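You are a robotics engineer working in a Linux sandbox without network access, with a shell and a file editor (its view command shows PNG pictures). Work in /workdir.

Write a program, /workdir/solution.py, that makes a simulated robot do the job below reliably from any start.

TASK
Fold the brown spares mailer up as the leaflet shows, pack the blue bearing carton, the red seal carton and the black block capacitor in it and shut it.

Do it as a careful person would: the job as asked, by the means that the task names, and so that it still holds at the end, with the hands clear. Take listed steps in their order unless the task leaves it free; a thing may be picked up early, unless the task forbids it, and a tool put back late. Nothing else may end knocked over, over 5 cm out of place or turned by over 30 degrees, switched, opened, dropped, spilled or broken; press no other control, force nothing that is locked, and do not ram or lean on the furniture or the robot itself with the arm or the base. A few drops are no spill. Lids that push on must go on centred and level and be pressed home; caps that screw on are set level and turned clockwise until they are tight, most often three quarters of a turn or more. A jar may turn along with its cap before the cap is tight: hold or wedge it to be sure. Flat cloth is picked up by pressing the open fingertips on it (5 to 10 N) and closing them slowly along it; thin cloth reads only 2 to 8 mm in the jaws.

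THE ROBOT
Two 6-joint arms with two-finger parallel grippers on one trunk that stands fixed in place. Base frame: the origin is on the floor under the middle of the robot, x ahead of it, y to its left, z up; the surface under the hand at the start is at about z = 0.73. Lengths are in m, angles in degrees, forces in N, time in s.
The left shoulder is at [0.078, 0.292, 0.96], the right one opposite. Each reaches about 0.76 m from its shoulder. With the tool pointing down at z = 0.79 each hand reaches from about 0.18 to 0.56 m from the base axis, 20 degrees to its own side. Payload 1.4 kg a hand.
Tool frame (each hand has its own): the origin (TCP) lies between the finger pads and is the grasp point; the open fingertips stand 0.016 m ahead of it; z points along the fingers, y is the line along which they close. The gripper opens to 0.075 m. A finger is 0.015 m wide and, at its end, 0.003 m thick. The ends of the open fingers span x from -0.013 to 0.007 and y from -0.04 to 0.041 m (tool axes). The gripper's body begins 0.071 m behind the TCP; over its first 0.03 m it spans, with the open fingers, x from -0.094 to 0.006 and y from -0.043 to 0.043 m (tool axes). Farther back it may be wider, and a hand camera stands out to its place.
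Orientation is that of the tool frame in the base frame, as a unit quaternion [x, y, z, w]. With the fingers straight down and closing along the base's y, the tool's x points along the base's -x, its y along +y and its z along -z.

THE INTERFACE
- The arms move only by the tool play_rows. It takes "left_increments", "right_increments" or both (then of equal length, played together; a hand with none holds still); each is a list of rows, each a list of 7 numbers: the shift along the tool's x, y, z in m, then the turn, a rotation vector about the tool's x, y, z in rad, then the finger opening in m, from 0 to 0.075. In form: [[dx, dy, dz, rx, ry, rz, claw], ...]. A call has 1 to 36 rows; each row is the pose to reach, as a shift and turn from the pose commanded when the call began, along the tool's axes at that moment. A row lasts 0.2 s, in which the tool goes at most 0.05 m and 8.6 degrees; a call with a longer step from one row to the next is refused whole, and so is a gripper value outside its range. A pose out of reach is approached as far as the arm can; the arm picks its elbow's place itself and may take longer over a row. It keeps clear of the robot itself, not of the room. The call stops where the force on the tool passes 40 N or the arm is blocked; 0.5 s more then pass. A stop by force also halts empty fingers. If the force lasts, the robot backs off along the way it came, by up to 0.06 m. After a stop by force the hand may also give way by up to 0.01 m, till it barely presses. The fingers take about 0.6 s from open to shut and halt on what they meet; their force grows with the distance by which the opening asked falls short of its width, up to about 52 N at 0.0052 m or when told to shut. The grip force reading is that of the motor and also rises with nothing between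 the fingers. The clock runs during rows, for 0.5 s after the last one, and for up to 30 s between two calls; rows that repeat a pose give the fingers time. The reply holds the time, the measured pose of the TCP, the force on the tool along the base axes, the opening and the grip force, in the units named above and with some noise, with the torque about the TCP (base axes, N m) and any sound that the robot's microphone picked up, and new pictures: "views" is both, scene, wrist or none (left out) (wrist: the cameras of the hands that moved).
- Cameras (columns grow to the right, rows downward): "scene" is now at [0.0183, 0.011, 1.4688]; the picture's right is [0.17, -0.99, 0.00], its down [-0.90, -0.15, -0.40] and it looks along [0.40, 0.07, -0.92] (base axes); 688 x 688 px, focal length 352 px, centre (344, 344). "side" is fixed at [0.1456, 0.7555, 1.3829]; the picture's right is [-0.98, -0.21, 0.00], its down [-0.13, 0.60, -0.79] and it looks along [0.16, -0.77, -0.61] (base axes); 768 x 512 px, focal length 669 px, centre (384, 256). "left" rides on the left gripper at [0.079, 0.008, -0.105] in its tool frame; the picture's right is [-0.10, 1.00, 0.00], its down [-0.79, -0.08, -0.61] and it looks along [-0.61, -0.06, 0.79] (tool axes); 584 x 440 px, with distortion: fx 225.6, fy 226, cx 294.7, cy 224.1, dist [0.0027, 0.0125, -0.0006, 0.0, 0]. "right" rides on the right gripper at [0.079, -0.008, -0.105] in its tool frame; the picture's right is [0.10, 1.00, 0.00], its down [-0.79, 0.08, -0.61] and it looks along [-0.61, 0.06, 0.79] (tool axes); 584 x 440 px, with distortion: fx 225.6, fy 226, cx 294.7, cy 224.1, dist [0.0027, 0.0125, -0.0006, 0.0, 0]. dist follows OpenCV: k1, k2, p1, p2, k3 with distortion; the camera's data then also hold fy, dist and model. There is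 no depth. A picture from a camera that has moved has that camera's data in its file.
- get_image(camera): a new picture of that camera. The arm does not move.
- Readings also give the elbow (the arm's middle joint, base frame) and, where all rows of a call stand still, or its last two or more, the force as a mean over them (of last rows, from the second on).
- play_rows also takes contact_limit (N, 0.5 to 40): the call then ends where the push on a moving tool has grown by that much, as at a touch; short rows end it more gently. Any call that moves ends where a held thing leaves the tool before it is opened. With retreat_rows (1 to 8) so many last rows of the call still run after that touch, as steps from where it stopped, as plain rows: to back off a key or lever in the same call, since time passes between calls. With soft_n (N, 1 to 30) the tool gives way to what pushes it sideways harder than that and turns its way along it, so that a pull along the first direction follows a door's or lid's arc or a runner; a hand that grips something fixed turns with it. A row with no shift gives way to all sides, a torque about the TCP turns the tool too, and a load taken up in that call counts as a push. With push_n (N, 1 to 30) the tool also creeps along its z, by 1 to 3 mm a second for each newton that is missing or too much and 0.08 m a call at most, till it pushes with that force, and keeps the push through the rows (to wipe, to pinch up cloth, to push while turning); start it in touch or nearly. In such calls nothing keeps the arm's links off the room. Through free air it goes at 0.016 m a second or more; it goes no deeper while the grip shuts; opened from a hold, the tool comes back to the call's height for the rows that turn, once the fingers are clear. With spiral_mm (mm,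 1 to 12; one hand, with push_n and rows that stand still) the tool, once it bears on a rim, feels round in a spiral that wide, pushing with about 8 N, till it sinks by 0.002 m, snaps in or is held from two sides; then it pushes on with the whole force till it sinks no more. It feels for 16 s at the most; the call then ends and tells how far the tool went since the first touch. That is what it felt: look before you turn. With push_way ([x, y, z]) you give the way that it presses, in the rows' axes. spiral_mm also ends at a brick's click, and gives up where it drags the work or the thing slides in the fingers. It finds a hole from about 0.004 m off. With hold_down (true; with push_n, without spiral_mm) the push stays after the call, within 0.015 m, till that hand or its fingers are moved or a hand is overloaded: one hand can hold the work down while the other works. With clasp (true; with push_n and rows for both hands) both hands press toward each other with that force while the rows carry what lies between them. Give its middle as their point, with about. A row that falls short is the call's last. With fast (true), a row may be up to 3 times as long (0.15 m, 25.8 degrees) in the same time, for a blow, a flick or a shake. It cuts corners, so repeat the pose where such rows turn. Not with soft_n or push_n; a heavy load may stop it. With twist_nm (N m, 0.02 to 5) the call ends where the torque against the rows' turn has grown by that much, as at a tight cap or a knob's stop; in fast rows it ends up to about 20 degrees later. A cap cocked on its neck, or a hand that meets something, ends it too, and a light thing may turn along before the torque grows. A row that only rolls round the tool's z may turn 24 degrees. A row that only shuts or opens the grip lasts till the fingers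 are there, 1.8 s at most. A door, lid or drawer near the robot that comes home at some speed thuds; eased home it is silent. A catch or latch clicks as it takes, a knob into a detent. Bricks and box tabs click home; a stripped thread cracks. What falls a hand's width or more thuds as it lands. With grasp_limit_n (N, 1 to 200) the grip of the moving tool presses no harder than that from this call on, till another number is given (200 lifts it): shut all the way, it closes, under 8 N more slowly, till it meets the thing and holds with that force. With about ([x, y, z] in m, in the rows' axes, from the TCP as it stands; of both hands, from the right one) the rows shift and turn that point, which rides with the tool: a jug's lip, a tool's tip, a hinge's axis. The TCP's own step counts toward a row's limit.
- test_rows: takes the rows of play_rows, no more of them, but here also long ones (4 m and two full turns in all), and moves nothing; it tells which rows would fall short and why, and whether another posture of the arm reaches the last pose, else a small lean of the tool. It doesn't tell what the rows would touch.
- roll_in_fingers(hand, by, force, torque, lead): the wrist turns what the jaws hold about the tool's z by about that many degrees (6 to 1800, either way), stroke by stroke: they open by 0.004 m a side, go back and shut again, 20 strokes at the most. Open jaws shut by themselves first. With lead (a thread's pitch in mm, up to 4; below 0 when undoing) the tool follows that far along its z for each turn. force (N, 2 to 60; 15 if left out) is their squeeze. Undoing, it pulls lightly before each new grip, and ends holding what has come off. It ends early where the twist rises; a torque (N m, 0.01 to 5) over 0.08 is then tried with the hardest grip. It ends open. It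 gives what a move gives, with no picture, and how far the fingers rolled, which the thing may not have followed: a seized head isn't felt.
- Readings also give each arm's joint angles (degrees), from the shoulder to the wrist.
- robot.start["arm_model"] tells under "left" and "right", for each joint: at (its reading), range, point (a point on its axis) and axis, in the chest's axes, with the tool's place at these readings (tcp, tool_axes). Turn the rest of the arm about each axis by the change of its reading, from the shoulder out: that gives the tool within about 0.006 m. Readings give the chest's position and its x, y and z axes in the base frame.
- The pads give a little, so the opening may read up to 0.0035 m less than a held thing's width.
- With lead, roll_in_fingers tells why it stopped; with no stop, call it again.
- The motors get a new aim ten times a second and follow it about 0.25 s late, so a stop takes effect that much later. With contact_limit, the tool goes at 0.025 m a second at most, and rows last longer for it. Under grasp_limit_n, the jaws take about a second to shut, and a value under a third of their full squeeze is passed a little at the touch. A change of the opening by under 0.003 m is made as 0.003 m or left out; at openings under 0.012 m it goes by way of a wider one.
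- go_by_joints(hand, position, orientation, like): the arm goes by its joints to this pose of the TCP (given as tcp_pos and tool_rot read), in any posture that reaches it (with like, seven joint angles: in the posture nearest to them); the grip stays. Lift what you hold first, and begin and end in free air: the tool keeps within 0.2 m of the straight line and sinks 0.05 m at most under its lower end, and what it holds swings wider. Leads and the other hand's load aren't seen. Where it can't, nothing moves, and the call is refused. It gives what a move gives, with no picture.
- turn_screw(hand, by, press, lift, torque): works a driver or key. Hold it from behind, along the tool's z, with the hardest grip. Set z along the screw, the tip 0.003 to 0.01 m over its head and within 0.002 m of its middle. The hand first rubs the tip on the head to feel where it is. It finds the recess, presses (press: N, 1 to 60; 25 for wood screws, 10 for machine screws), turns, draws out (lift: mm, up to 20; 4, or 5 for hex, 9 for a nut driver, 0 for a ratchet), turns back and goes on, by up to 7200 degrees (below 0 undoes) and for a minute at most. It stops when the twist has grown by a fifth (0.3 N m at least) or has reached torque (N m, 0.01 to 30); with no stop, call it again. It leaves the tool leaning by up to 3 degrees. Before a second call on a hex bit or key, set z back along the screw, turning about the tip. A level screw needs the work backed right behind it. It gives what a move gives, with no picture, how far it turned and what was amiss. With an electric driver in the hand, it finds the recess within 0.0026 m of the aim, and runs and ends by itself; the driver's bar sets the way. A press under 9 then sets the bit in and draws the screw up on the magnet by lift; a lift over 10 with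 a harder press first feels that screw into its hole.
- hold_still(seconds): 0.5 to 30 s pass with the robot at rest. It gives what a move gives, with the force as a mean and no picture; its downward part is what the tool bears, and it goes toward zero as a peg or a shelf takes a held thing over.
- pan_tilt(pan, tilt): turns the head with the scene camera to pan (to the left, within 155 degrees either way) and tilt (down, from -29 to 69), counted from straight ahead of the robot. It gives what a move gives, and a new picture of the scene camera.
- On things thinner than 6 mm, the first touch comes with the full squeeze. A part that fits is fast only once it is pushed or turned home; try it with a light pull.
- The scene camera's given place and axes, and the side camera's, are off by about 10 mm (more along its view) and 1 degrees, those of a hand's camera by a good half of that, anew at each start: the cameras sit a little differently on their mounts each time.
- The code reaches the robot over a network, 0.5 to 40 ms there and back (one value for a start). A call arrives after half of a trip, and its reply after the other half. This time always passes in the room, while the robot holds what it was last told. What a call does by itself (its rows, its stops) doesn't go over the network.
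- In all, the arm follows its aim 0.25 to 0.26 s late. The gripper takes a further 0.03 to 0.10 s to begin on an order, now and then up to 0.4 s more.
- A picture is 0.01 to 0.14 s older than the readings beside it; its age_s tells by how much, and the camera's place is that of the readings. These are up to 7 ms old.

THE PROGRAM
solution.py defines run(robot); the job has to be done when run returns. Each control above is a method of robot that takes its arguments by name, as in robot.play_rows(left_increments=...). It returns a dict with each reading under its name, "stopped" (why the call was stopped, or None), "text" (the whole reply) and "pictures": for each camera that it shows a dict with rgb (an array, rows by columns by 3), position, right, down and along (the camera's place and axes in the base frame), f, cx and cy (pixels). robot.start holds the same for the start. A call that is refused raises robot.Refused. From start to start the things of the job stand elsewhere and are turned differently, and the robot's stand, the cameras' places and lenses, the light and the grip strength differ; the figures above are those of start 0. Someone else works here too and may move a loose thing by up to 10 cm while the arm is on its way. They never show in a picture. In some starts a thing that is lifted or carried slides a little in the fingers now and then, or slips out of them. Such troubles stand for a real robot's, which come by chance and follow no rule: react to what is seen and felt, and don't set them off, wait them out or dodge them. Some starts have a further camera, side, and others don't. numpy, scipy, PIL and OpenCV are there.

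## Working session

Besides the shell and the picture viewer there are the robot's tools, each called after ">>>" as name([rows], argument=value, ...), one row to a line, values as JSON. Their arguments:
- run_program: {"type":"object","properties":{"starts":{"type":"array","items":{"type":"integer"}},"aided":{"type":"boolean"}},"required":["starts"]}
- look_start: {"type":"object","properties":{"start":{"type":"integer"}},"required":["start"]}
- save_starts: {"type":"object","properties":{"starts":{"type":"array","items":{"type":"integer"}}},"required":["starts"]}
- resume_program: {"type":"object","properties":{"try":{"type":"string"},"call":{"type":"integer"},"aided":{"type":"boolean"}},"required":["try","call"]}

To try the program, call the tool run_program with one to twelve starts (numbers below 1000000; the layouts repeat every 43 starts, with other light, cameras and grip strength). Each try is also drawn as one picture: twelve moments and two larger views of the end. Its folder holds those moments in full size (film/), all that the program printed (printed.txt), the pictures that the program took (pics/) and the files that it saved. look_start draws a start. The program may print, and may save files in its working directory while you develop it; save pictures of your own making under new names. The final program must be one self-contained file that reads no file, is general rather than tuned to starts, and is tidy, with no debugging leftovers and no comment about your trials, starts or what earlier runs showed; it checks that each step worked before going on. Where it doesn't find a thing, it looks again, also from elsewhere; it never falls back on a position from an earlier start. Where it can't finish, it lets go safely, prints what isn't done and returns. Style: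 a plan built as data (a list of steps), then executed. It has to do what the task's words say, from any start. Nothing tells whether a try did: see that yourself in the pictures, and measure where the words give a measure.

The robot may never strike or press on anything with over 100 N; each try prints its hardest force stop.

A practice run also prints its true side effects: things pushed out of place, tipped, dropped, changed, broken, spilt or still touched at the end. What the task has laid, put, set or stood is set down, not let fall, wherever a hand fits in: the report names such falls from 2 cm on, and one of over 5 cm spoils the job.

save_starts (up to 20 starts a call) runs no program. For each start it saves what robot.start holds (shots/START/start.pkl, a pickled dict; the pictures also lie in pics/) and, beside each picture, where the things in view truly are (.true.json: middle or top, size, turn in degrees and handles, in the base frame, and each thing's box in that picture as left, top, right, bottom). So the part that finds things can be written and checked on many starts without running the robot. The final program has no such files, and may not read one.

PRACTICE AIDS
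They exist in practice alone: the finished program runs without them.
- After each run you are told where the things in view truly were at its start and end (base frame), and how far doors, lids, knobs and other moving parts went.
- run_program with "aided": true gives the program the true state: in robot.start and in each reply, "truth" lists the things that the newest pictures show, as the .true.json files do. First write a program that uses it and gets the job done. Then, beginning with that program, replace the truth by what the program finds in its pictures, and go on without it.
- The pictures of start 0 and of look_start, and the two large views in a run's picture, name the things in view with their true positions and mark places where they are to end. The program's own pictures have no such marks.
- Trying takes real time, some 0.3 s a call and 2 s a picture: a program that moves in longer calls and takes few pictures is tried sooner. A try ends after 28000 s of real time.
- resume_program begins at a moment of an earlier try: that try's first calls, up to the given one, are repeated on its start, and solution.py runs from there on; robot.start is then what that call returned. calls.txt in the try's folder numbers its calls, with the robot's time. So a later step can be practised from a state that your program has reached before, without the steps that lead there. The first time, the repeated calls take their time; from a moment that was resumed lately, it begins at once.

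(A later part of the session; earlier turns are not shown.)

```bash
cd /workdir && ls src tools dev && wc -l src/* && cat src/a_geom.py src/b_model.py
```

```text
dev:
e1.py
e10.py
e11.py
e12.py
e13.py
e14.py
e15.py
e16.py
e17.py
e18.py
e19.py
e2.py
e20.py
e21.py
e22.py
e23.py
e24.py
e25.py
e26.py
e27.py
e28.py
e29.py
e3.py
e30.py
e31.py
e32.py
e33.py
e34.py
e4.py
e5.py
e6.py
e7.py
e8.py
e9.py
kin.py
lib0.py
st.py

src:
a_geom.py
b_model.py
c_vision.py
d_find.py
e_arms.py

tools:
formed.py
geo.py
search.py
sheet.py
sim.py
tr.py
vz.py
  260 src/a_geom.py
   85 src/b_model.py
  182 src/c_vision.py
  135 src/d_find.py
  156 src/e_arms.py
  818 total
"""Folds the spares mailer, packs the three parts in it and shuts it.

Lengths are in mm, angles in degrees, forces in N.  A side is -1 (left) or +1 (right).
The mailer's frame has x to its right, y toward its lid and z up from the bench.
"""
import cv2
import numpy as np
from scipy.spatial import ConvexHull
from scipy.spatial.transform import Rotation

LEFT, RIGHT = -1, 1
SIDES = (LEFT, RIGHT)
HAND = {LEFT: "left", RIGHT: "right"}
BENCH = 730.0
TIP = (0, 0, 16)
UP = np.array([0, 0, 1.0])
inv = np.linalg.inv
norm = np.linalg.norm


# ---------------------------------------------------------------- geometry

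def sind(a):
    return np.sin(np.radians(a))


def cosd(a):
    return np.cos(np.radians(a))


def atan2d(y, x):
    return np.degrees(np.arctan2(y, x))


def wrap(a, period=360):
    return (a + period / 2) % period - period / 2


def unit(v):
    v = np.asarray(v, float)
    return v / (norm(v, axis=-1, keepdims=True) + 1e-12)


def cross(a, b):
    return np.array([a[1] * b[2] - a[2] * b[1], a[2] * b[0] - a[0] * b[2], a[0] * b[1] - a[1] * b[0]])


def turn(vector):
    """Rotation matrix of a rotation vector."""
    x, y, z = np.radians(vector)
    angle = np.sqrt(x * x + y * y + z * z) + 1e-12
    k = np.array([[0, -z, y], [z, 0, -x], [-y, x, 0]]) / angle
    return np.eye(3) + np.sin(angle) * k + (1 - np.cos(angle)) * k @ k


def turn_of(R):
    return Rotation.from_matrix(R[:3, :3]).as_rotvec(degrees=True)


def rx(a):
    return turn((a, 0, 0))


def ry(a):
    return turn((0, a, 0))


def rz(a):
    return turn((0, 0, a))


def pose(R=np.eye(3), p=(0, 0, 0)):
    T = np.eye(4)
    T[:3, :3], T[:3, 3] = R, p
    return T


def shift(x=0, y=0, z=0):
    return pose(p=(x, y, z))


def about(R, point):
    """The motion that turns by R about a point."""
    point = np.asarray(point, float)
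    return pose(R, point - R @ point)


def nudge(v):
    """The small motion of a shift and a rotation vector."""
    return pose(turn(v[3:]), v[:3])


def nudge_of(T):
    return np.r_[T[:3, 3], turn_of(T)]


def between(A, B, part):
    """The pose that lies that part of the way from A to B."""
    return pose(A[:3, :3] @ turn(part * turn_of(inv(A) @ B)), A[:3, 3] + part * (B - A)[:3, 3])


def apply(T, points):
    return np.asarray(points, float) @ T[:3, :3].T + T[:3, 3]


def on_bench(x, y, yaw):
    return pose(rz(yaw), (x, y, BENCH))


def yaw_of(T):
    return atan2d(T[1, 0], T[0, 0])


def axes(z, x):
    """Tool axes with the fingers along z and the camera toward x."""
    z = unit(z)
    x = unit(x - z * (z @ x))
    return np.column_stack([x, cross(z, x), z])


def placed(point, R, offset=TIP):
    """The tool pose with axes R that has its point `offset` at `point`."""
    return pose(R, np.asarray(point, float) - R @ offset)


def leaning(side, lean=0, toward=0, roll=0):
    """Tool axes in the mailer's frame.  The hand leans outward, or `toward` degrees
    round from there to the front; the camera faces front (roll 0) or outward (roll 90)."""
    way = np.array([side * cosd(toward), -sind(toward), 0])
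    return turn(lean * cross(UP, way)) @ rz(side * roll) @ axes(-UP, np.array([0, -1.0, 0]))


class Solid:
    """A convex body."""

    def __init__(self, corners):
        self.corners = np.array(corners, float)
        self.planes = np.unique(ConvexHull(self.corners).equations.round(5), axis=0)
        pairs = self.corners[:, None] * 2 / 3 + self.corners / 3
        self.points = pairs.reshape(-1, 3)[np.unique((pairs / 14).round().reshape(-1, 3), axis=0, return_index=True)[1]]
        self.points = np.vstack([self.corners, self.points])

    def gap(self, T, points):
        """About how near the points come to this body placed at T."""
        return (apply(inv(T), points) @ self.planes[:, :3].T + self.planes[:, 3]).max(1).min()

    def hit(self, T, origin, rays, grown=0.0):
        """How far each ray goes till it meets this body placed at T (inf if it misses)."""
        normals = self.planes[:, :3] @ T[:3, :3].T
        outside = normals @ (origin - T[:3, 3]) + self.planes[:, 3] - grown
        slope = rays @ normals.T
        t = -outside / np.where(np.abs(slope) < 1e-9, 1e-9, slope)
        enter = np.where(slope < 0, t, 0).max(1)
        leave = np.where(slope >= 0, t, np.inf).min(1)
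        return np.where(enter < leave, enter, np.inf)


def block(xs, ys, zs):
    return [(x, y, z) for x in xs for y in ys for z in zs]


def drum(axis, centre, radius, ends):
    ring = [[centre[0] + radius * cosd(a), centre[1] + radius * sind(a)] for a in range(0, 360, 36)]
    return [p[:axis] + [end] + p[axis:] for p in ring for end in ends]


# ---------------------------------------------------------------- the arms

JOINT_LOW = np.array([-148, -88, 2, -88, 2, -118.0])
JOINT_HIGH = np.array([173, 118, 175, 88, 178, 118.0])
JOINT_STIFFNESS = np.array([330, 360, 450, 16, 14, 11.0]) * 1000
UPPER_ARM, FOREARM, ELBOW_BEND, WRIST_LINK = 264.0, 252.3, 13.76, 73.9
HAND_LENGTH, HAND_OFFSET, FULL_SPAN = 166.3, 44.2, 514.0


def shoulder(side):
    return np.array([60, -300 * side, 960.0])


def joints_for(side, T):
    """Joint angles of a tool pose, and the length that the arm has to spare."""
    x, z = T[:3, 0], T[:3, 2]
    d = T[:3, 3] - HAND_LENGTH * z - HAND_OFFSET * x - shoulder(side)
    bearing = atan2d(d[1], d[0])
    out, across = np.array([cosd(bearing), sind(bearing), 0]), np.array([-sind(bearing), cosd(bearing), 0])
    u = unit([z @ out, z[2]])
    r, h = np.hypot(d[0], d[1]) - 20 - WRIST_LINK * u[0], d[2] - WRIST_LINK * u[1]
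    span = np.clip(np.hypot(r, h), 100, FULL_SPAN)
    elbow = np.degrees(np.arccos((span ** 2 - UPPER_ARM ** 2 - FOREARM ** 2) / (2 * UPPER_ARM * FOREARM)))
    q2 = atan2d(r, h) - atan2d(FOREARM * sind(elbow), UPPER_ARM + FOREARM * cosd(elbow))
    q3 = elbow + ELBOW_BEND
    q4 = atan2d(u[0], u[1]) % 360 - q2 - q3
    q5 = 90 - side * np.degrees(np.arcsin(np.clip(z @ across, -1, 1)))
    pivot = unit(cross(across, z))
    q6 = side * atan2d(cross(pivot, x) @ z, pivot @ x)
    return np.array([side * bearing, q2, q3, q4, q5, q6]), FULL_SPAN - np.hypot(r, h)


def arm_at(side, q):
    """Tool pose, joint places and joint axes of an arm with joint angles q."""
    out = np.array([cosd(side * q[0]), sind(side * q[0]), 0])
    across = cross(UP, out)

    def way(a):
        return sind(a) * out + cosd(a) * UP

    first = shoulder(side) + 20 * out
    elbow = first + UPPER_ARM * way(q[1])
    fourth = elbow + FOREARM * way(q[1] + q[2] - ELBOW_BEND)
    u = way(q[1] + q[2] + q[3])
    wrist, pivot = fourth + WRIST_LINK * u, cross(across, u)
    z = sind(q[4]) * u + side * cosd(q[4]) * across
    x = cosd(q[5]) * pivot + side * sind(q[5]) * cross(z, pivot)
    T = pose(np.column_stack([x, cross(z, x), z]), wrist + HAND_LENGTH * z + HAND_OFFSET * x)
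    return (T, np.array([shoulder(side), first, elbow, fourth, wrist, wrist]),
            np.array([side * UP, across, across, across, side * pivot, side * z]))


def spare(side, T):
    """How far a pose lies inside the arm's range (degrees or mm, whichever is less)."""
    q, length = joints_for(side, T)
    return min(np.delete(np.minimum(q - JOINT_LOW, JOINT_HIGH - q), 2).min(), length)


def loaded(side, T, force, offset=TIP):
    """The pose to command so that the soft arm, held at T, pushes with `force`."""
    q = joints_for(side, T)[0]
    _, places, ways = arm_at(side, q)
    torques = np.cross(ways, apply(T, offset) - places) @ force
    return arm_at(side, q + np.degrees(torques / JOINT_STIFFNESS))[0]


def finger_part(rows, way):
    return Solid([(x, way * y, z) for z, x0, x1, thick in rows for x in (x0, x1) for y in (0, thick)])


FINGER_ROWS = ((16, -7, 6.5, 3), (0, -17, 7, 5), (-10, -27, 7, 7), (-30, -46, 7, 15),
               (-42, -60, 7, 20), (-52, -77, 7, 24), (-58, -96, 7, 25), (-71, -96, 7, 25))
FINGER = {way: [finger_part(FINGER_ROWS[a:b], way) for a, b in ((0, 3), (2, 5), (4, 8))] for way in (-1, 1)}
PALM = [Solid(block((-97, 10), (-50, 50), (-90, -71))), Solid(drum(2, (-44, 0), 31, (-200, -90)))]
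CAMERA_MOUNT = [Solid(block((-15, 80), (-10, 10), (-134, -122))), Solid(block((66, 103), (-22, 22), (-140, -102)))]
WRIST = [Solid(drum(0, (0, 0), 32, (-92, -36)) + block((-92, -36), (-32, 32), (-50,))),
         Solid(drum(1, (0, -74), 36, (-38, 38)) + block((-40, 30), (-38, 38), (-44,)))]
LIMB = Solid(drum(2, (0, 0), 45, (-25, 270)))
BEAM = Solid(block((-80, 155), (-430, 430), (795, 880)))


def arm_solids(side, T, opening, camera=True):
    """The bodies of an arm whose tool is at T, each with its pose."""
    _, places, ways = arm_at(side, joints_for(side, T)[0])

    def link(start, end, origin):
        u = unit(places[end] - places[start])
        return pose(np.column_stack([cross(ways[1], u), ways[1], u]), places[origin])

    return ([(s, T @ shift(y=way * opening / 2)) for way in (-1, 1) for s in FINGER[way]]
            + [(s, T) for s in PALM + (CAMERA_MOUNT if camera else [])]
            + [(s, link(3, 4, 4)) for s in WRIST] + [(LIMB, link(2, 3, 2)), (LIMB, link(1, 2, 1))])


# ---------------------------------------------------------------- the mailer

CARD = 3.0
HALF_WIDTH, HALF_DEPTH, WALL_TOP = 93.3, 51.6, 64.5
LID_HINGE, LID_HALF, LID_END = 114.5, 82.2, 214.0
EAR_HINGE = 90.0
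CREASE_STIFFNESS = 1.43


class Panel:
    """A stiff part of the blank: its outline as it lies flat, and the crease that it hangs on."""

    def __init__(self, outline, parent=None, hinge=(0, 0), axis=(0, 0)):
        self.parent, self.hinge, self.axis = parent, np.array([*hinge, 0.0]), np.array([*axis, 0.0])
        self.outline = np.array(outline, float)
        self.solid = Solid([(x, y, z) for x, y in outline for z in (-CARD / 2, CARD / 2)])
        self.width = np.ptp(self.outline @ self.axis[:2])
        rim = []
        for a, b in zip(self.outline, np.roll(self.outline, -1, axis=0)):
            count, along = int(round(norm(b - a) / 7)), unit(b - a)
            out = np.array([along[1], -along[0]])
            out *= np.sign(out @ (a - self.outline.mean(0)))
            rim += [(*(a + (b - a) * (i + 0.5) / count), 0, *along, 0, *out, 0) for i in range(count)]
        self.rim = np.array(rim).reshape(-1, 3, 3)


def oblong(x0, x1, y0, y1):
    return [(x0, y0), (x1, y0), (x1, y1), (x0, y1)]


def make_panels():
    ear = ((90, 54), (137, 55), (137, 97), (112, 110), (90, 111))
    wing = ((82.2, 115.4), (103, 122.6), (122, 138.4), (135.7, 159), (135.7, 187), (82.2, 207))
    tuck = ((77.7, 214), (77.7, 249), (71.6, 264), (56.5, 270))
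    inner = ((163.1, -48.5), (223, -45.7), (223, 45.7), (163.1, 48.5))
    panels = {"base": Panel(oblong(-HALF_WIDTH, HALF_WIDTH, -HALF_DEPTH, HALF_DEPTH))}
    for wall, end in (("front", -1), ("back", 1)):
        panels[wall] = Panel(oblong(-90, 90, end * HALF_DEPTH, end * LID_HINGE), "base", (0, end * HALF_DEPTH), (end, 0))
    panels["lid"] = Panel(oblong(-LID_HALF, LID_HALF, LID_HINGE, LID_END), "back", (0, LID_HINGE), (1, 0))
    panels["tuck"] = Panel(list(tuck) + [(-x, y) for x, y in tuck[::-1]], "lid", (0, LID_END), (1, 0))
    for side in SIDES:
        for name, outline, parent, hinge in (
                ("front ear", [(x, -y - (y > 100)) for x, y in ear], "front", EAR_HINGE),
                ("back ear", ear, "back", EAR_HINGE),
                ("wing", wing, "lid", LID_HALF),
                ("outer", oblong(HALF_WIDTH, 156.3, -52.6, 52.6), "base", HALF_WIDTH),
                ("top", oblong(156.3, 163.1, -49, 49), ("outer", side), 156.3),
                ("inner", inner, ("top", side), 163.1)):
            panels[name, side] = Panel([(side * x, y) for x, y in outline], parent, (side * hinge, 0), (0, -side))
    return panels


PANELS = make_panels()


def unfold(angles, names=PANELS):
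    """Where the panels are in the mailer's frame, given the angles of the creases."""
    poses = {None: shift(z=CARD / 2)}

    def place(name):
        if name not in poses:
            panel = PANELS[name]
            poses[name] = place(panel.parent) @ about(turn(angles.get(name, 0) * panel.axis), panel.hinge)
        return poses[name]

    return {name: place(name) for name in names}


def panel_pose(name, angles):
    return unfold(angles, [name])[name]


def spot(name, angles, point):
    """Where a point of the flat blank has got to."""
    return apply(panel_pose(name, angles), point)


def effort(name, angles, point, rest=0):
    """The force at a point of a panel that holds it against its crease's spring."""
    panel, angle = PANELS[name], angles[name]
    lever = norm(cross(panel.axis, np.array([*point, 0]) - panel.hinge))
    strain = max(0, angle - max(rest, 0.56 * (angle - 14.5)))
    return panel_pose(name, angles)[:3, 2] * CREASE_STIFFNESS * panel.width * np.radians(strain) / lever
```

```bash
cd /workdir && cat src/c_vision.py src/d_find.py
```

```text
# ---------------------------------------------------------------- pictures

class View:
    """A picture, its camera's pose and the bodies that may stand in its way."""

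    def __init__(self, picture):
        self.rgb = cv2.GaussianBlur(np.asarray(picture["rgb"], np.float32), (0, 0), 0.6)
        self.given = pose(np.column_stack([picture[k] for k in ("right", "down", "along")]),
                          np.multiply(picture["position"], 1000))
        self.given[:3, :3] = Rotation.from_matrix(self.given[:3, :3]).as_matrix()
        self.pose = self.given
        self.focal = np.array([picture["f"], picture.get("fy", picture["f"])])
        self.centre = np.array([picture["cx"], picture["cy"]]) - 0.5
        self.dist = np.array(picture.get("dist", np.zeros(5)), float)
        self.blockers = []
        self.bench = self.card = np.zeros(2)

    def project(self, points, camera=None):
        p = apply(inv(self.pose if camera is None else camera), points)
        xy = np.clip(p[:, :2] / np.maximum(p[:, 2:], 1e-3), -3, 3)
        k1, k2, p1, p2, k3 = self.dist
        x, y = xy.T
        r2 = x * x + y * y
        xy = xy * (1 + r2 * (k1 + r2 * (k2 + r2 * k3)))[:, None]
        xy += np.column_stack([2 * p1 * x * y + p2 * (r2 + 2 * x * x), p1 * (r2 + 2 * y * y) + 2 * p2 * x * y])
        return xy * self.focal + self.centre

    def rays(self, pixels):
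        xy = cv2.undistortPoints(((np.asarray(pixels, float) - self.centre) / self.focal).reshape(-1, 1, 2),
                                 np.eye(3), self.dist).reshape(-1, 2)
        return unit(np.column_stack([xy, np.ones(len(xy))])) @ self.pose[:3, :3].T

    def holds(self, pixels, border=3):
        return ((pixels > border) & (pixels < np.array(self.rgb.shape[1::-1]) - 1 - border)).all(-1)

    def colours(self, pixels):
        pixels = np.asarray(pixels, np.float32)
        rows = pixels.reshape(len(pixels), -1, 2)
        return cv2.remap(self.rgb, rows, None, cv2.INTER_LINEAR, borderMode=cv2.BORDER_REPLICATE).reshape(*pixels.shape[:-1], 3)

    def hidden(self, points, margin=6.0):
        """Which points the robot hides, or nearly."""
        eye = self.pose[:3, 3]
        far = norm(points - eye, axis=1)
        rays, near = (points - eye) / far[:, None], np.full(len(points), np.inf)
        for solid, T in self.blockers:
            near = np.minimum(near, solid.hit(T, eye, rays, margin))
        return near < far

    def plan(self, grid):
        """The colours at a grid of points, and which of the points are in sight."""
        pixels = self.project(grid.reshape(-1, 3)).reshape(*grid.shape[:2], 2)
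        coarse = grid[1::3, 1::3]
        covered = self.hidden(coarse.reshape(-1, 3)).reshape(coarse.shape[:2])
        covered = cv2.resize(covered.astype(np.float32), grid.shape[1::-1]) > 0.1
        ahead = (grid - self.pose[:3, 3]) @ self.pose[:3, 2] > 20
        return self.colours(pixels), self.holds(pixels) & ahead & ~covered

    def cardness(self, colours):
        """How much like the mailer's card colours are, from 0 to 1."""
        red, blue = np.moveaxis(hue(colours) - self.card, -1, 0)
        return np.exp(-(np.where(red < 0, red / 0.16, red / 0.3) ** 2 + np.where(blue < 0, blue / 0.26, blue / 0.4) ** 2) ** 2)

    def benchness(self, colours):
        """How much like the bench top colours are, from 0 to 1."""
        red, blue = np.moveaxis(hue(colours) - self.bench, -1, 0)
        return rise(-red, -0.2, -0.08) * rise(blue, -0.16, -0.06)


def rise(values, low, high):
    return np.clip((values - low) / (high - low), 0, 1)


def hue(colours):
    """The logarithms of red over green and of green over blue."""
    logs = np.log(colours + 4)
    return logs[..., :2] - logs[..., 1:]


def first_panel(frame, angles, eye, rays):
    """The distance to the mailer along each ray, and the number of the panel that is met."""
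    far = np.array([PANELS[name].solid.hit(frame @ T, eye, rays) for name, T in unfold(angles).items()])
    return far.min(0), far.argmin(0)


class Outline:
    """The points on the rims of the mailer's panels that a view should show as edges."""

    def __init__(self, view, frame, angles):
        eye, poses = view.pose[:3, 3], unfold(angles)
        owner = np.concatenate([np.full(len(p.rim), i) for i, p in enumerate(PANELS.values())])
        rim = np.concatenate([p.rim for p in PANELS.values()])
        T = np.array([frame @ P for P in poses.values()])[owner]
        local, along, out = (np.einsum("nij,nj->ni", T[:, :3, :3], rim[:, k]) for k in range(3))
        facing = np.einsum("ni,ni->n", unit(eye - local - T[:, :3, 3]), T[:, :3, 2])
        flat = rim[:, 0] + np.sign(facing)[:, None] * UP * CARD / 2
        points = np.einsum("nij,nj->ni", T[:, :3, :3], flat) + T[:, :3, 3]
        pixels = view.project(points)
        normals = unit(view.project(points + along) - pixels) @ np.array([[0, 1], [-1, 0]])
        normals *= np.sign(np.einsum("ni,ni->n", normals, view.project(points + out) - pixels))[:, None]
        keep = np.flatnonzero(view.holds(pixels) & (np.abs(facing) > 0.15) & ((points - eye) @ view.pose[:3, 2] > 30))
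        keep = keep[~view.hidden(points[keep])]
        crease = np.zeros(0, bool)
        if len(keep):
            far = norm(points[keep] - eye, axis=1)
            step = np.maximum(2, 5 * view.focal[0] / far)[:, None] * normals[keep]
            inside, own = first_panel(frame, angles, eye, view.rays(pixels[keep] - step))
            beyond, other = first_panel(frame, angles, eye, view.rays(pixels[keep] + step))
            faces = np.array([(frame @ P)[:3, 2] for P in poses.values()])
            level = np.abs(np.einsum("ni,ni->n", faces[own], faces[other])) > 0.94
            crease = np.isfinite(beyond)
            shown = (own == owner[keep]) & np.isfinite(inside) & ~(crease & (level | (beyond < far - 25)))
            keep, crease = keep[shown], crease[shown]
        self.owner, self.flat, self.pixels, self.normals = owner[keep], flat[keep], pixels[keep], normals[keep]
        self.on_card = crease

    def points(self, poses):
        T = poses[self.owner]
        return np.einsum("nij,nj->ni", T[:, :3, :3], self.flat) + T[:, :3, 3]

    def responses(self, view, reach):
        """Offsets along the normals, and how much like the expected edge the picture is at each."""
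        offsets = np.arange(-reach - 2, reach + 2.25, 0.5)
        line = self.pixels[:, None] + offsets[None, :, None] * self.normals[:, None]
        sideways = (self.normals @ np.array([[0, 1], [-1, 0]]))[:, None]
        colours = sum(view.colours(line + k * sideways) for k in (-1, 0, 1)) / 3
        card, red = view.cardness(colours), colours[..., 0]
        inner, outer = card[:, :-8], card[:, 8:]
        step = (red[:, 2:-6] - red[:, 6:-2]) / (np.maximum(red[:, :-8], red[:, 8:]).max(1, keepdims=True) + 10)
        rim = np.maximum(step, -0.5 * step) * inner * (1 - 0.8 * outer)
        return offsets[4:-4], np.where(self.on_card[:, None], np.abs(step) * inner * outer, rim), np.abs(step)

    def search(self, view, reach):
        """Where the picture has each edge, and how sure that is."""
        offsets, score, slope = self.responses(view, reach)
        peak = (slope[:, 1:-1] >= slope[:, :-2]) & (slope[:, 1:-1] >= slope[:, 2:])
        score = score[:, 1:-1] * peak
        best = (score * np.exp(-0.5 * (offsets[1:-1] / reach) ** 2)).argmax(1)
        rows = np.arange(len(best))
        a, b, c = (slope[rows, best + k] for k in range(3))
        found = offsets[best + 1] + 0.25 * np.clip((c - a) / (2 * b - a - c + 1e-6), -1, 1)
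        return self.pixels + found[:, None] * self.normals, np.clip(score[rows, best] / 0.15, 0, 1)


def gauss_newton(misses, v, weigh):
    """One robust least-squares step; weigh(miss, round) gives the weight of each miss."""
    miss = misses(v)
    slopes = np.column_stack([(misses(v + 0.05 * e) - miss) / 0.05 for e in np.eye(len(v))])
    step = np.zeros(len(v))
    for part in np.linspace(0, 1, 6):
        weights = weigh(miss + slopes @ step, part)
        normal = slopes.T * weights @ slopes
        step = -np.linalg.solve(normal, slopes.T @ (weights * miss))
    return v + step, weights, inv(normal)


class EdgeFit:
    """Fits the mailer to the edges in some views.  place(v) gives the mailer's frame and crease
    angles for the unknowns v, which lie within about `spread` of zero."""

    def __init__(self, views, place, spread, reaches):
        self.v, count = np.zeros(len(spread)), len(spread)
        for reach in reaches:
            self.outlines = [Outline(view, *place(self.v)) for view in views]
            seen = [(view, outline, *outline.search(view, reach))
                    for view, outline in zip(views, self.outlines) if len(outline.owner)]
            sure = np.concatenate([[]] + [s[3] for s in seen])

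            def misses(v):
                frame, angles = place(v)
                poses = np.array([frame @ P for P in unfold(angles).values()])
                return np.concatenate([v / spread] + [((view.project(outline.points(poses)) - found) * outline.normals).sum(1)
                                                      for view, outline, found, _ in seen])

            def weigh(miss, part):
                return np.r_[np.ones(count), sure / (1 + (miss[count:] * 4 ** part / reach) ** 2) ** 2]

            self.v, weights, self.covariance = gauss_newton(misses, self.v, weigh)
        self.weights, self.owner = weights[count:], np.concatenate([o.owner for o in self.outlines])
        self.support = self.weights.sum()
        self.share = self.support / max(len(self.weights), 1)
        self.frame, self.angles = place(self.v)
# ---------------------------------------------------------------- finding things on the bench

class Plan:
    """A level grid over the bench: rows go along x, columns along y."""

    def __init__(self, xs, ys, step, height=0.0):
        self.step, self.origin = step, np.array([xs[0], ys[0]])
        self.x, self.y = np.meshgrid(np.arange(*xs, step), np.arange(*ys, step), indexing="ij")
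        self.grid, self.shape = np.stack([self.x, self.y, np.full(self.x.shape, BENCH + height)], -1), self.x.shape

    def cells(self, points):
        return (np.asarray(points)[..., :2] - self.origin) / self.step

    def mask(self, polygons, grown=0):
        mask = np.zeros(self.shape, np.uint8)
        for polygon in polygons:
            cv2.fillConvexPoly(mask, np.round(self.cells(polygon)[:, ::-1] * 16).astype(np.int32), 1, shift=4)
        return self.distance(mask) <= grown

    def distance(self, mask):
        return np.minimum(cv2.distanceTransform((mask == 0).astype(np.uint8), cv2.DIST_L2, 5), 1e4) * self.step

    def read(self, image, points):
        cells = np.clip(np.round(self.cells(points)).astype(int), 0, np.array(self.shape) - 1)
        return image[cells[..., 0], cells[..., 1]]

    def match(self, thing, ground, shown, polygons, ring):
        """How much the inside of a shape looks like the thing and a ring round it like the ground."""
        half = (np.abs(np.vstack(polygons)[:, :2]).max() + ring) // self.step + 1
        stamp = Plan(*[(-half * self.step, (half + 0.5) * self.step)] * 2, self.step)
        inside = stamp.mask(polygons)

        def mean(like, kernel):
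            kernel = (kernel / kernel.sum()).astype(np.float32)
            total, weight = (cv2.filter2D(image.astype(np.float32), -1, kernel, borderType=cv2.BORDER_CONSTANT)
                             for image in (like * shown, shown))
            return total / np.maximum(weight, 0.75)

        return mean(thing, inside) + mean(ground, stamp.mask(polygons, ring) & ~inside) - 1

    def best(self, thing, ground, shown, shape_at, yaws, ring, allowed=True):
        """The score and pose of the best match of a shape that may be turned by any of the yaws."""
        found = []
        for yaw in yaws:
            scores = np.where(allowed, self.match(thing, ground, shown, shape_at(yaw), ring), -1)
            found.append((scores.max(), on_bench(self.x.flat[scores.argmax()], self.y.flat[scores.argmax()], yaw)))
        return max(found, key=lambda pair: pair[0])


def whole_bench(step, height=0.0):
    return Plan((40, 860), (-620, 640), step, height)


def footprint(frame):
    return [apply(frame, np.pad(panel.outline, ((0, 0), (0, 1)))) for panel in PANELS.values()]


def guess_hues(view):
    """The hues of bench and card in a view of the flat blank: the bench is the greener of the two."""
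    colours, shown = view.plan(Plan((330, 600), (-320, 450), 6).grid)
    hues = hue(colours[shown] if shown.sum() > 50 else colours.reshape(-1, 3))
    bench = np.median(hues[hues[:, 0] <= np.percentile(hues[:, 0], 35)], axis=0)
    bench = np.median(hues[np.abs(hues[:, 0] - bench[0]) < 0.12], axis=0)
    return bench, bench + (0.35, 0.16)


def find_blank(view):
    """Where the flat blank lies, or None."""
    plan = whole_bench(5, CARD)
    colours, shown = view.plan(plan.grid)
    like = view.cardness(colours)
    _, frame = plan.best(like, 1 - like, shown, lambda yaw: footprint(pose(rz(yaw))), range(-180, 180, 5), 25)
    camera, fit = sight_blank(view, frame)
    if fit.share < 0.4 or fit.support < 30:
        return None
    return on_bench(*fit.frame[:2, 3], yaw_of(fit.frame))


def sight_blank(view, frame, search=0):
    """The camera pose from which a flat blank at `frame` would look as it does in the view."""
    camera, outline = view.pose, Outline(view, frame, {})
    if search and len(outline.owner):
        moves = np.mgrid[-search:search + 1:4, -search:search + 1:4].reshape(2, -1).T
        inside, outside = (view.cardness(view.colours(outline.pixels + way * outline.normals + moves[:, None])) for way in (-6, 6))
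        right, down = np.degrees(moves[(inside - outside).mean(1).argmax()] / view.focal) * 0.8
        camera = camera @ nudge((0, 0, 0, down, -right, 0))
    fit = EdgeFit([view], lambda v: (view.pose @ inv(camera @ nudge(v)) @ frame, {}), (12, 12, 12, 3, 3, 3),
                  (20, 16, 12, 8, 5, 4, 3) if search else (8, 5, 4, 3, 3))
    return camera @ nudge(fit.v), fit


class Part:
    """One of the things to pack: its size (it is held across the first), and its place in the box."""

    def __init__(self, name, side, size, slot, lean, likeness):
        self.name, self.side, self.size, self.slot, self.lean, self.likeness = name, side, size, slot, lean, likeness
        self.solid = Solid(block((-size[0] / 2, size[0] / 2), (-size[1] / 2, size[1] / 2), (0, size[2])))
        self.period = 90 if size[0] == size[1] else 180

    def shadow(self, frame, eye):
        """The outline in the plane of its top that the part has for a camera."""
        corners, top = apply(frame, self.solid.corners), frame[2, 3] + self.size[2]
        flat = (eye + (corners - eye) * ((top - eye[2]) / (corners[:, 2:] - eye[2])))[:, :2]
        return flat[ConvexHull(flat).vertices]

    def match(self, view, plan, around, yaws, allowed):
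        colours, shown = view.plan(plan.grid)
        like = self.likeness(*np.moveaxis(hue(colours) - view.bench, -1, 0))
        ground = np.maximum(view.benchness(colours), 0.7 * view.cardness(colours))
        return plan.best(like, ground, shown, lambda yaw: [self.shadow(around @ pose(rz(yaw)), view.pose[:3, 3]) - around[:2, 3]],
                         yaws, 9, allowed)

    def find_near(self, view, frame, radius, step):
        """The score and pose of the part within a radius of where it is thought to be."""
        x, y = frame[:2, 3]
        half = radius + 60
        plan = Plan((x - half, x + half), (y - half, y + half), step, self.size[2])
        near = np.hypot(plan.x - x, plan.y - y) <= radius
        return self.match(view, plan, on_bench(x, y, 0), np.arange(0, self.period, 2.5 * step), near)

    def find(self, view):
        """The score and pose of the part anywhere within the arms' reach."""
        plan = whole_bench(4, self.size[2] / 2)
        within = np.hypot(plan.x - 60, np.abs(plan.y) - 300) < 720
        _, frame = self.match(view, plan, on_bench(*view.pose[:2, 3], 0), range(0, self.period, 30), within)
        return self.find_near(view, frame, 14, 2)


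BLUE = Part("blue bearing carton", LEFT, (44, 44, 17), -44, 7,
            lambda red, blue: rise(-blue, 0.15, 0.35))
RED = Part("red seal carton", LEFT, (38, 38, 20), 6, 0,
           lambda red, blue: rise(red - 1.5 * np.maximum(blue, 0), 0.3, 0.55))
BLACK = Part("black block capacitor", RIGHT, (32, 48, 19), 50, -7,
             lambda red, blue: rise(red - blue, 0.12, 0.28) * rise(-blue, -0.08, 0.02) * rise(-red, -0.6, -0.45))
PARTS = (BLUE, RED, BLACK)
```

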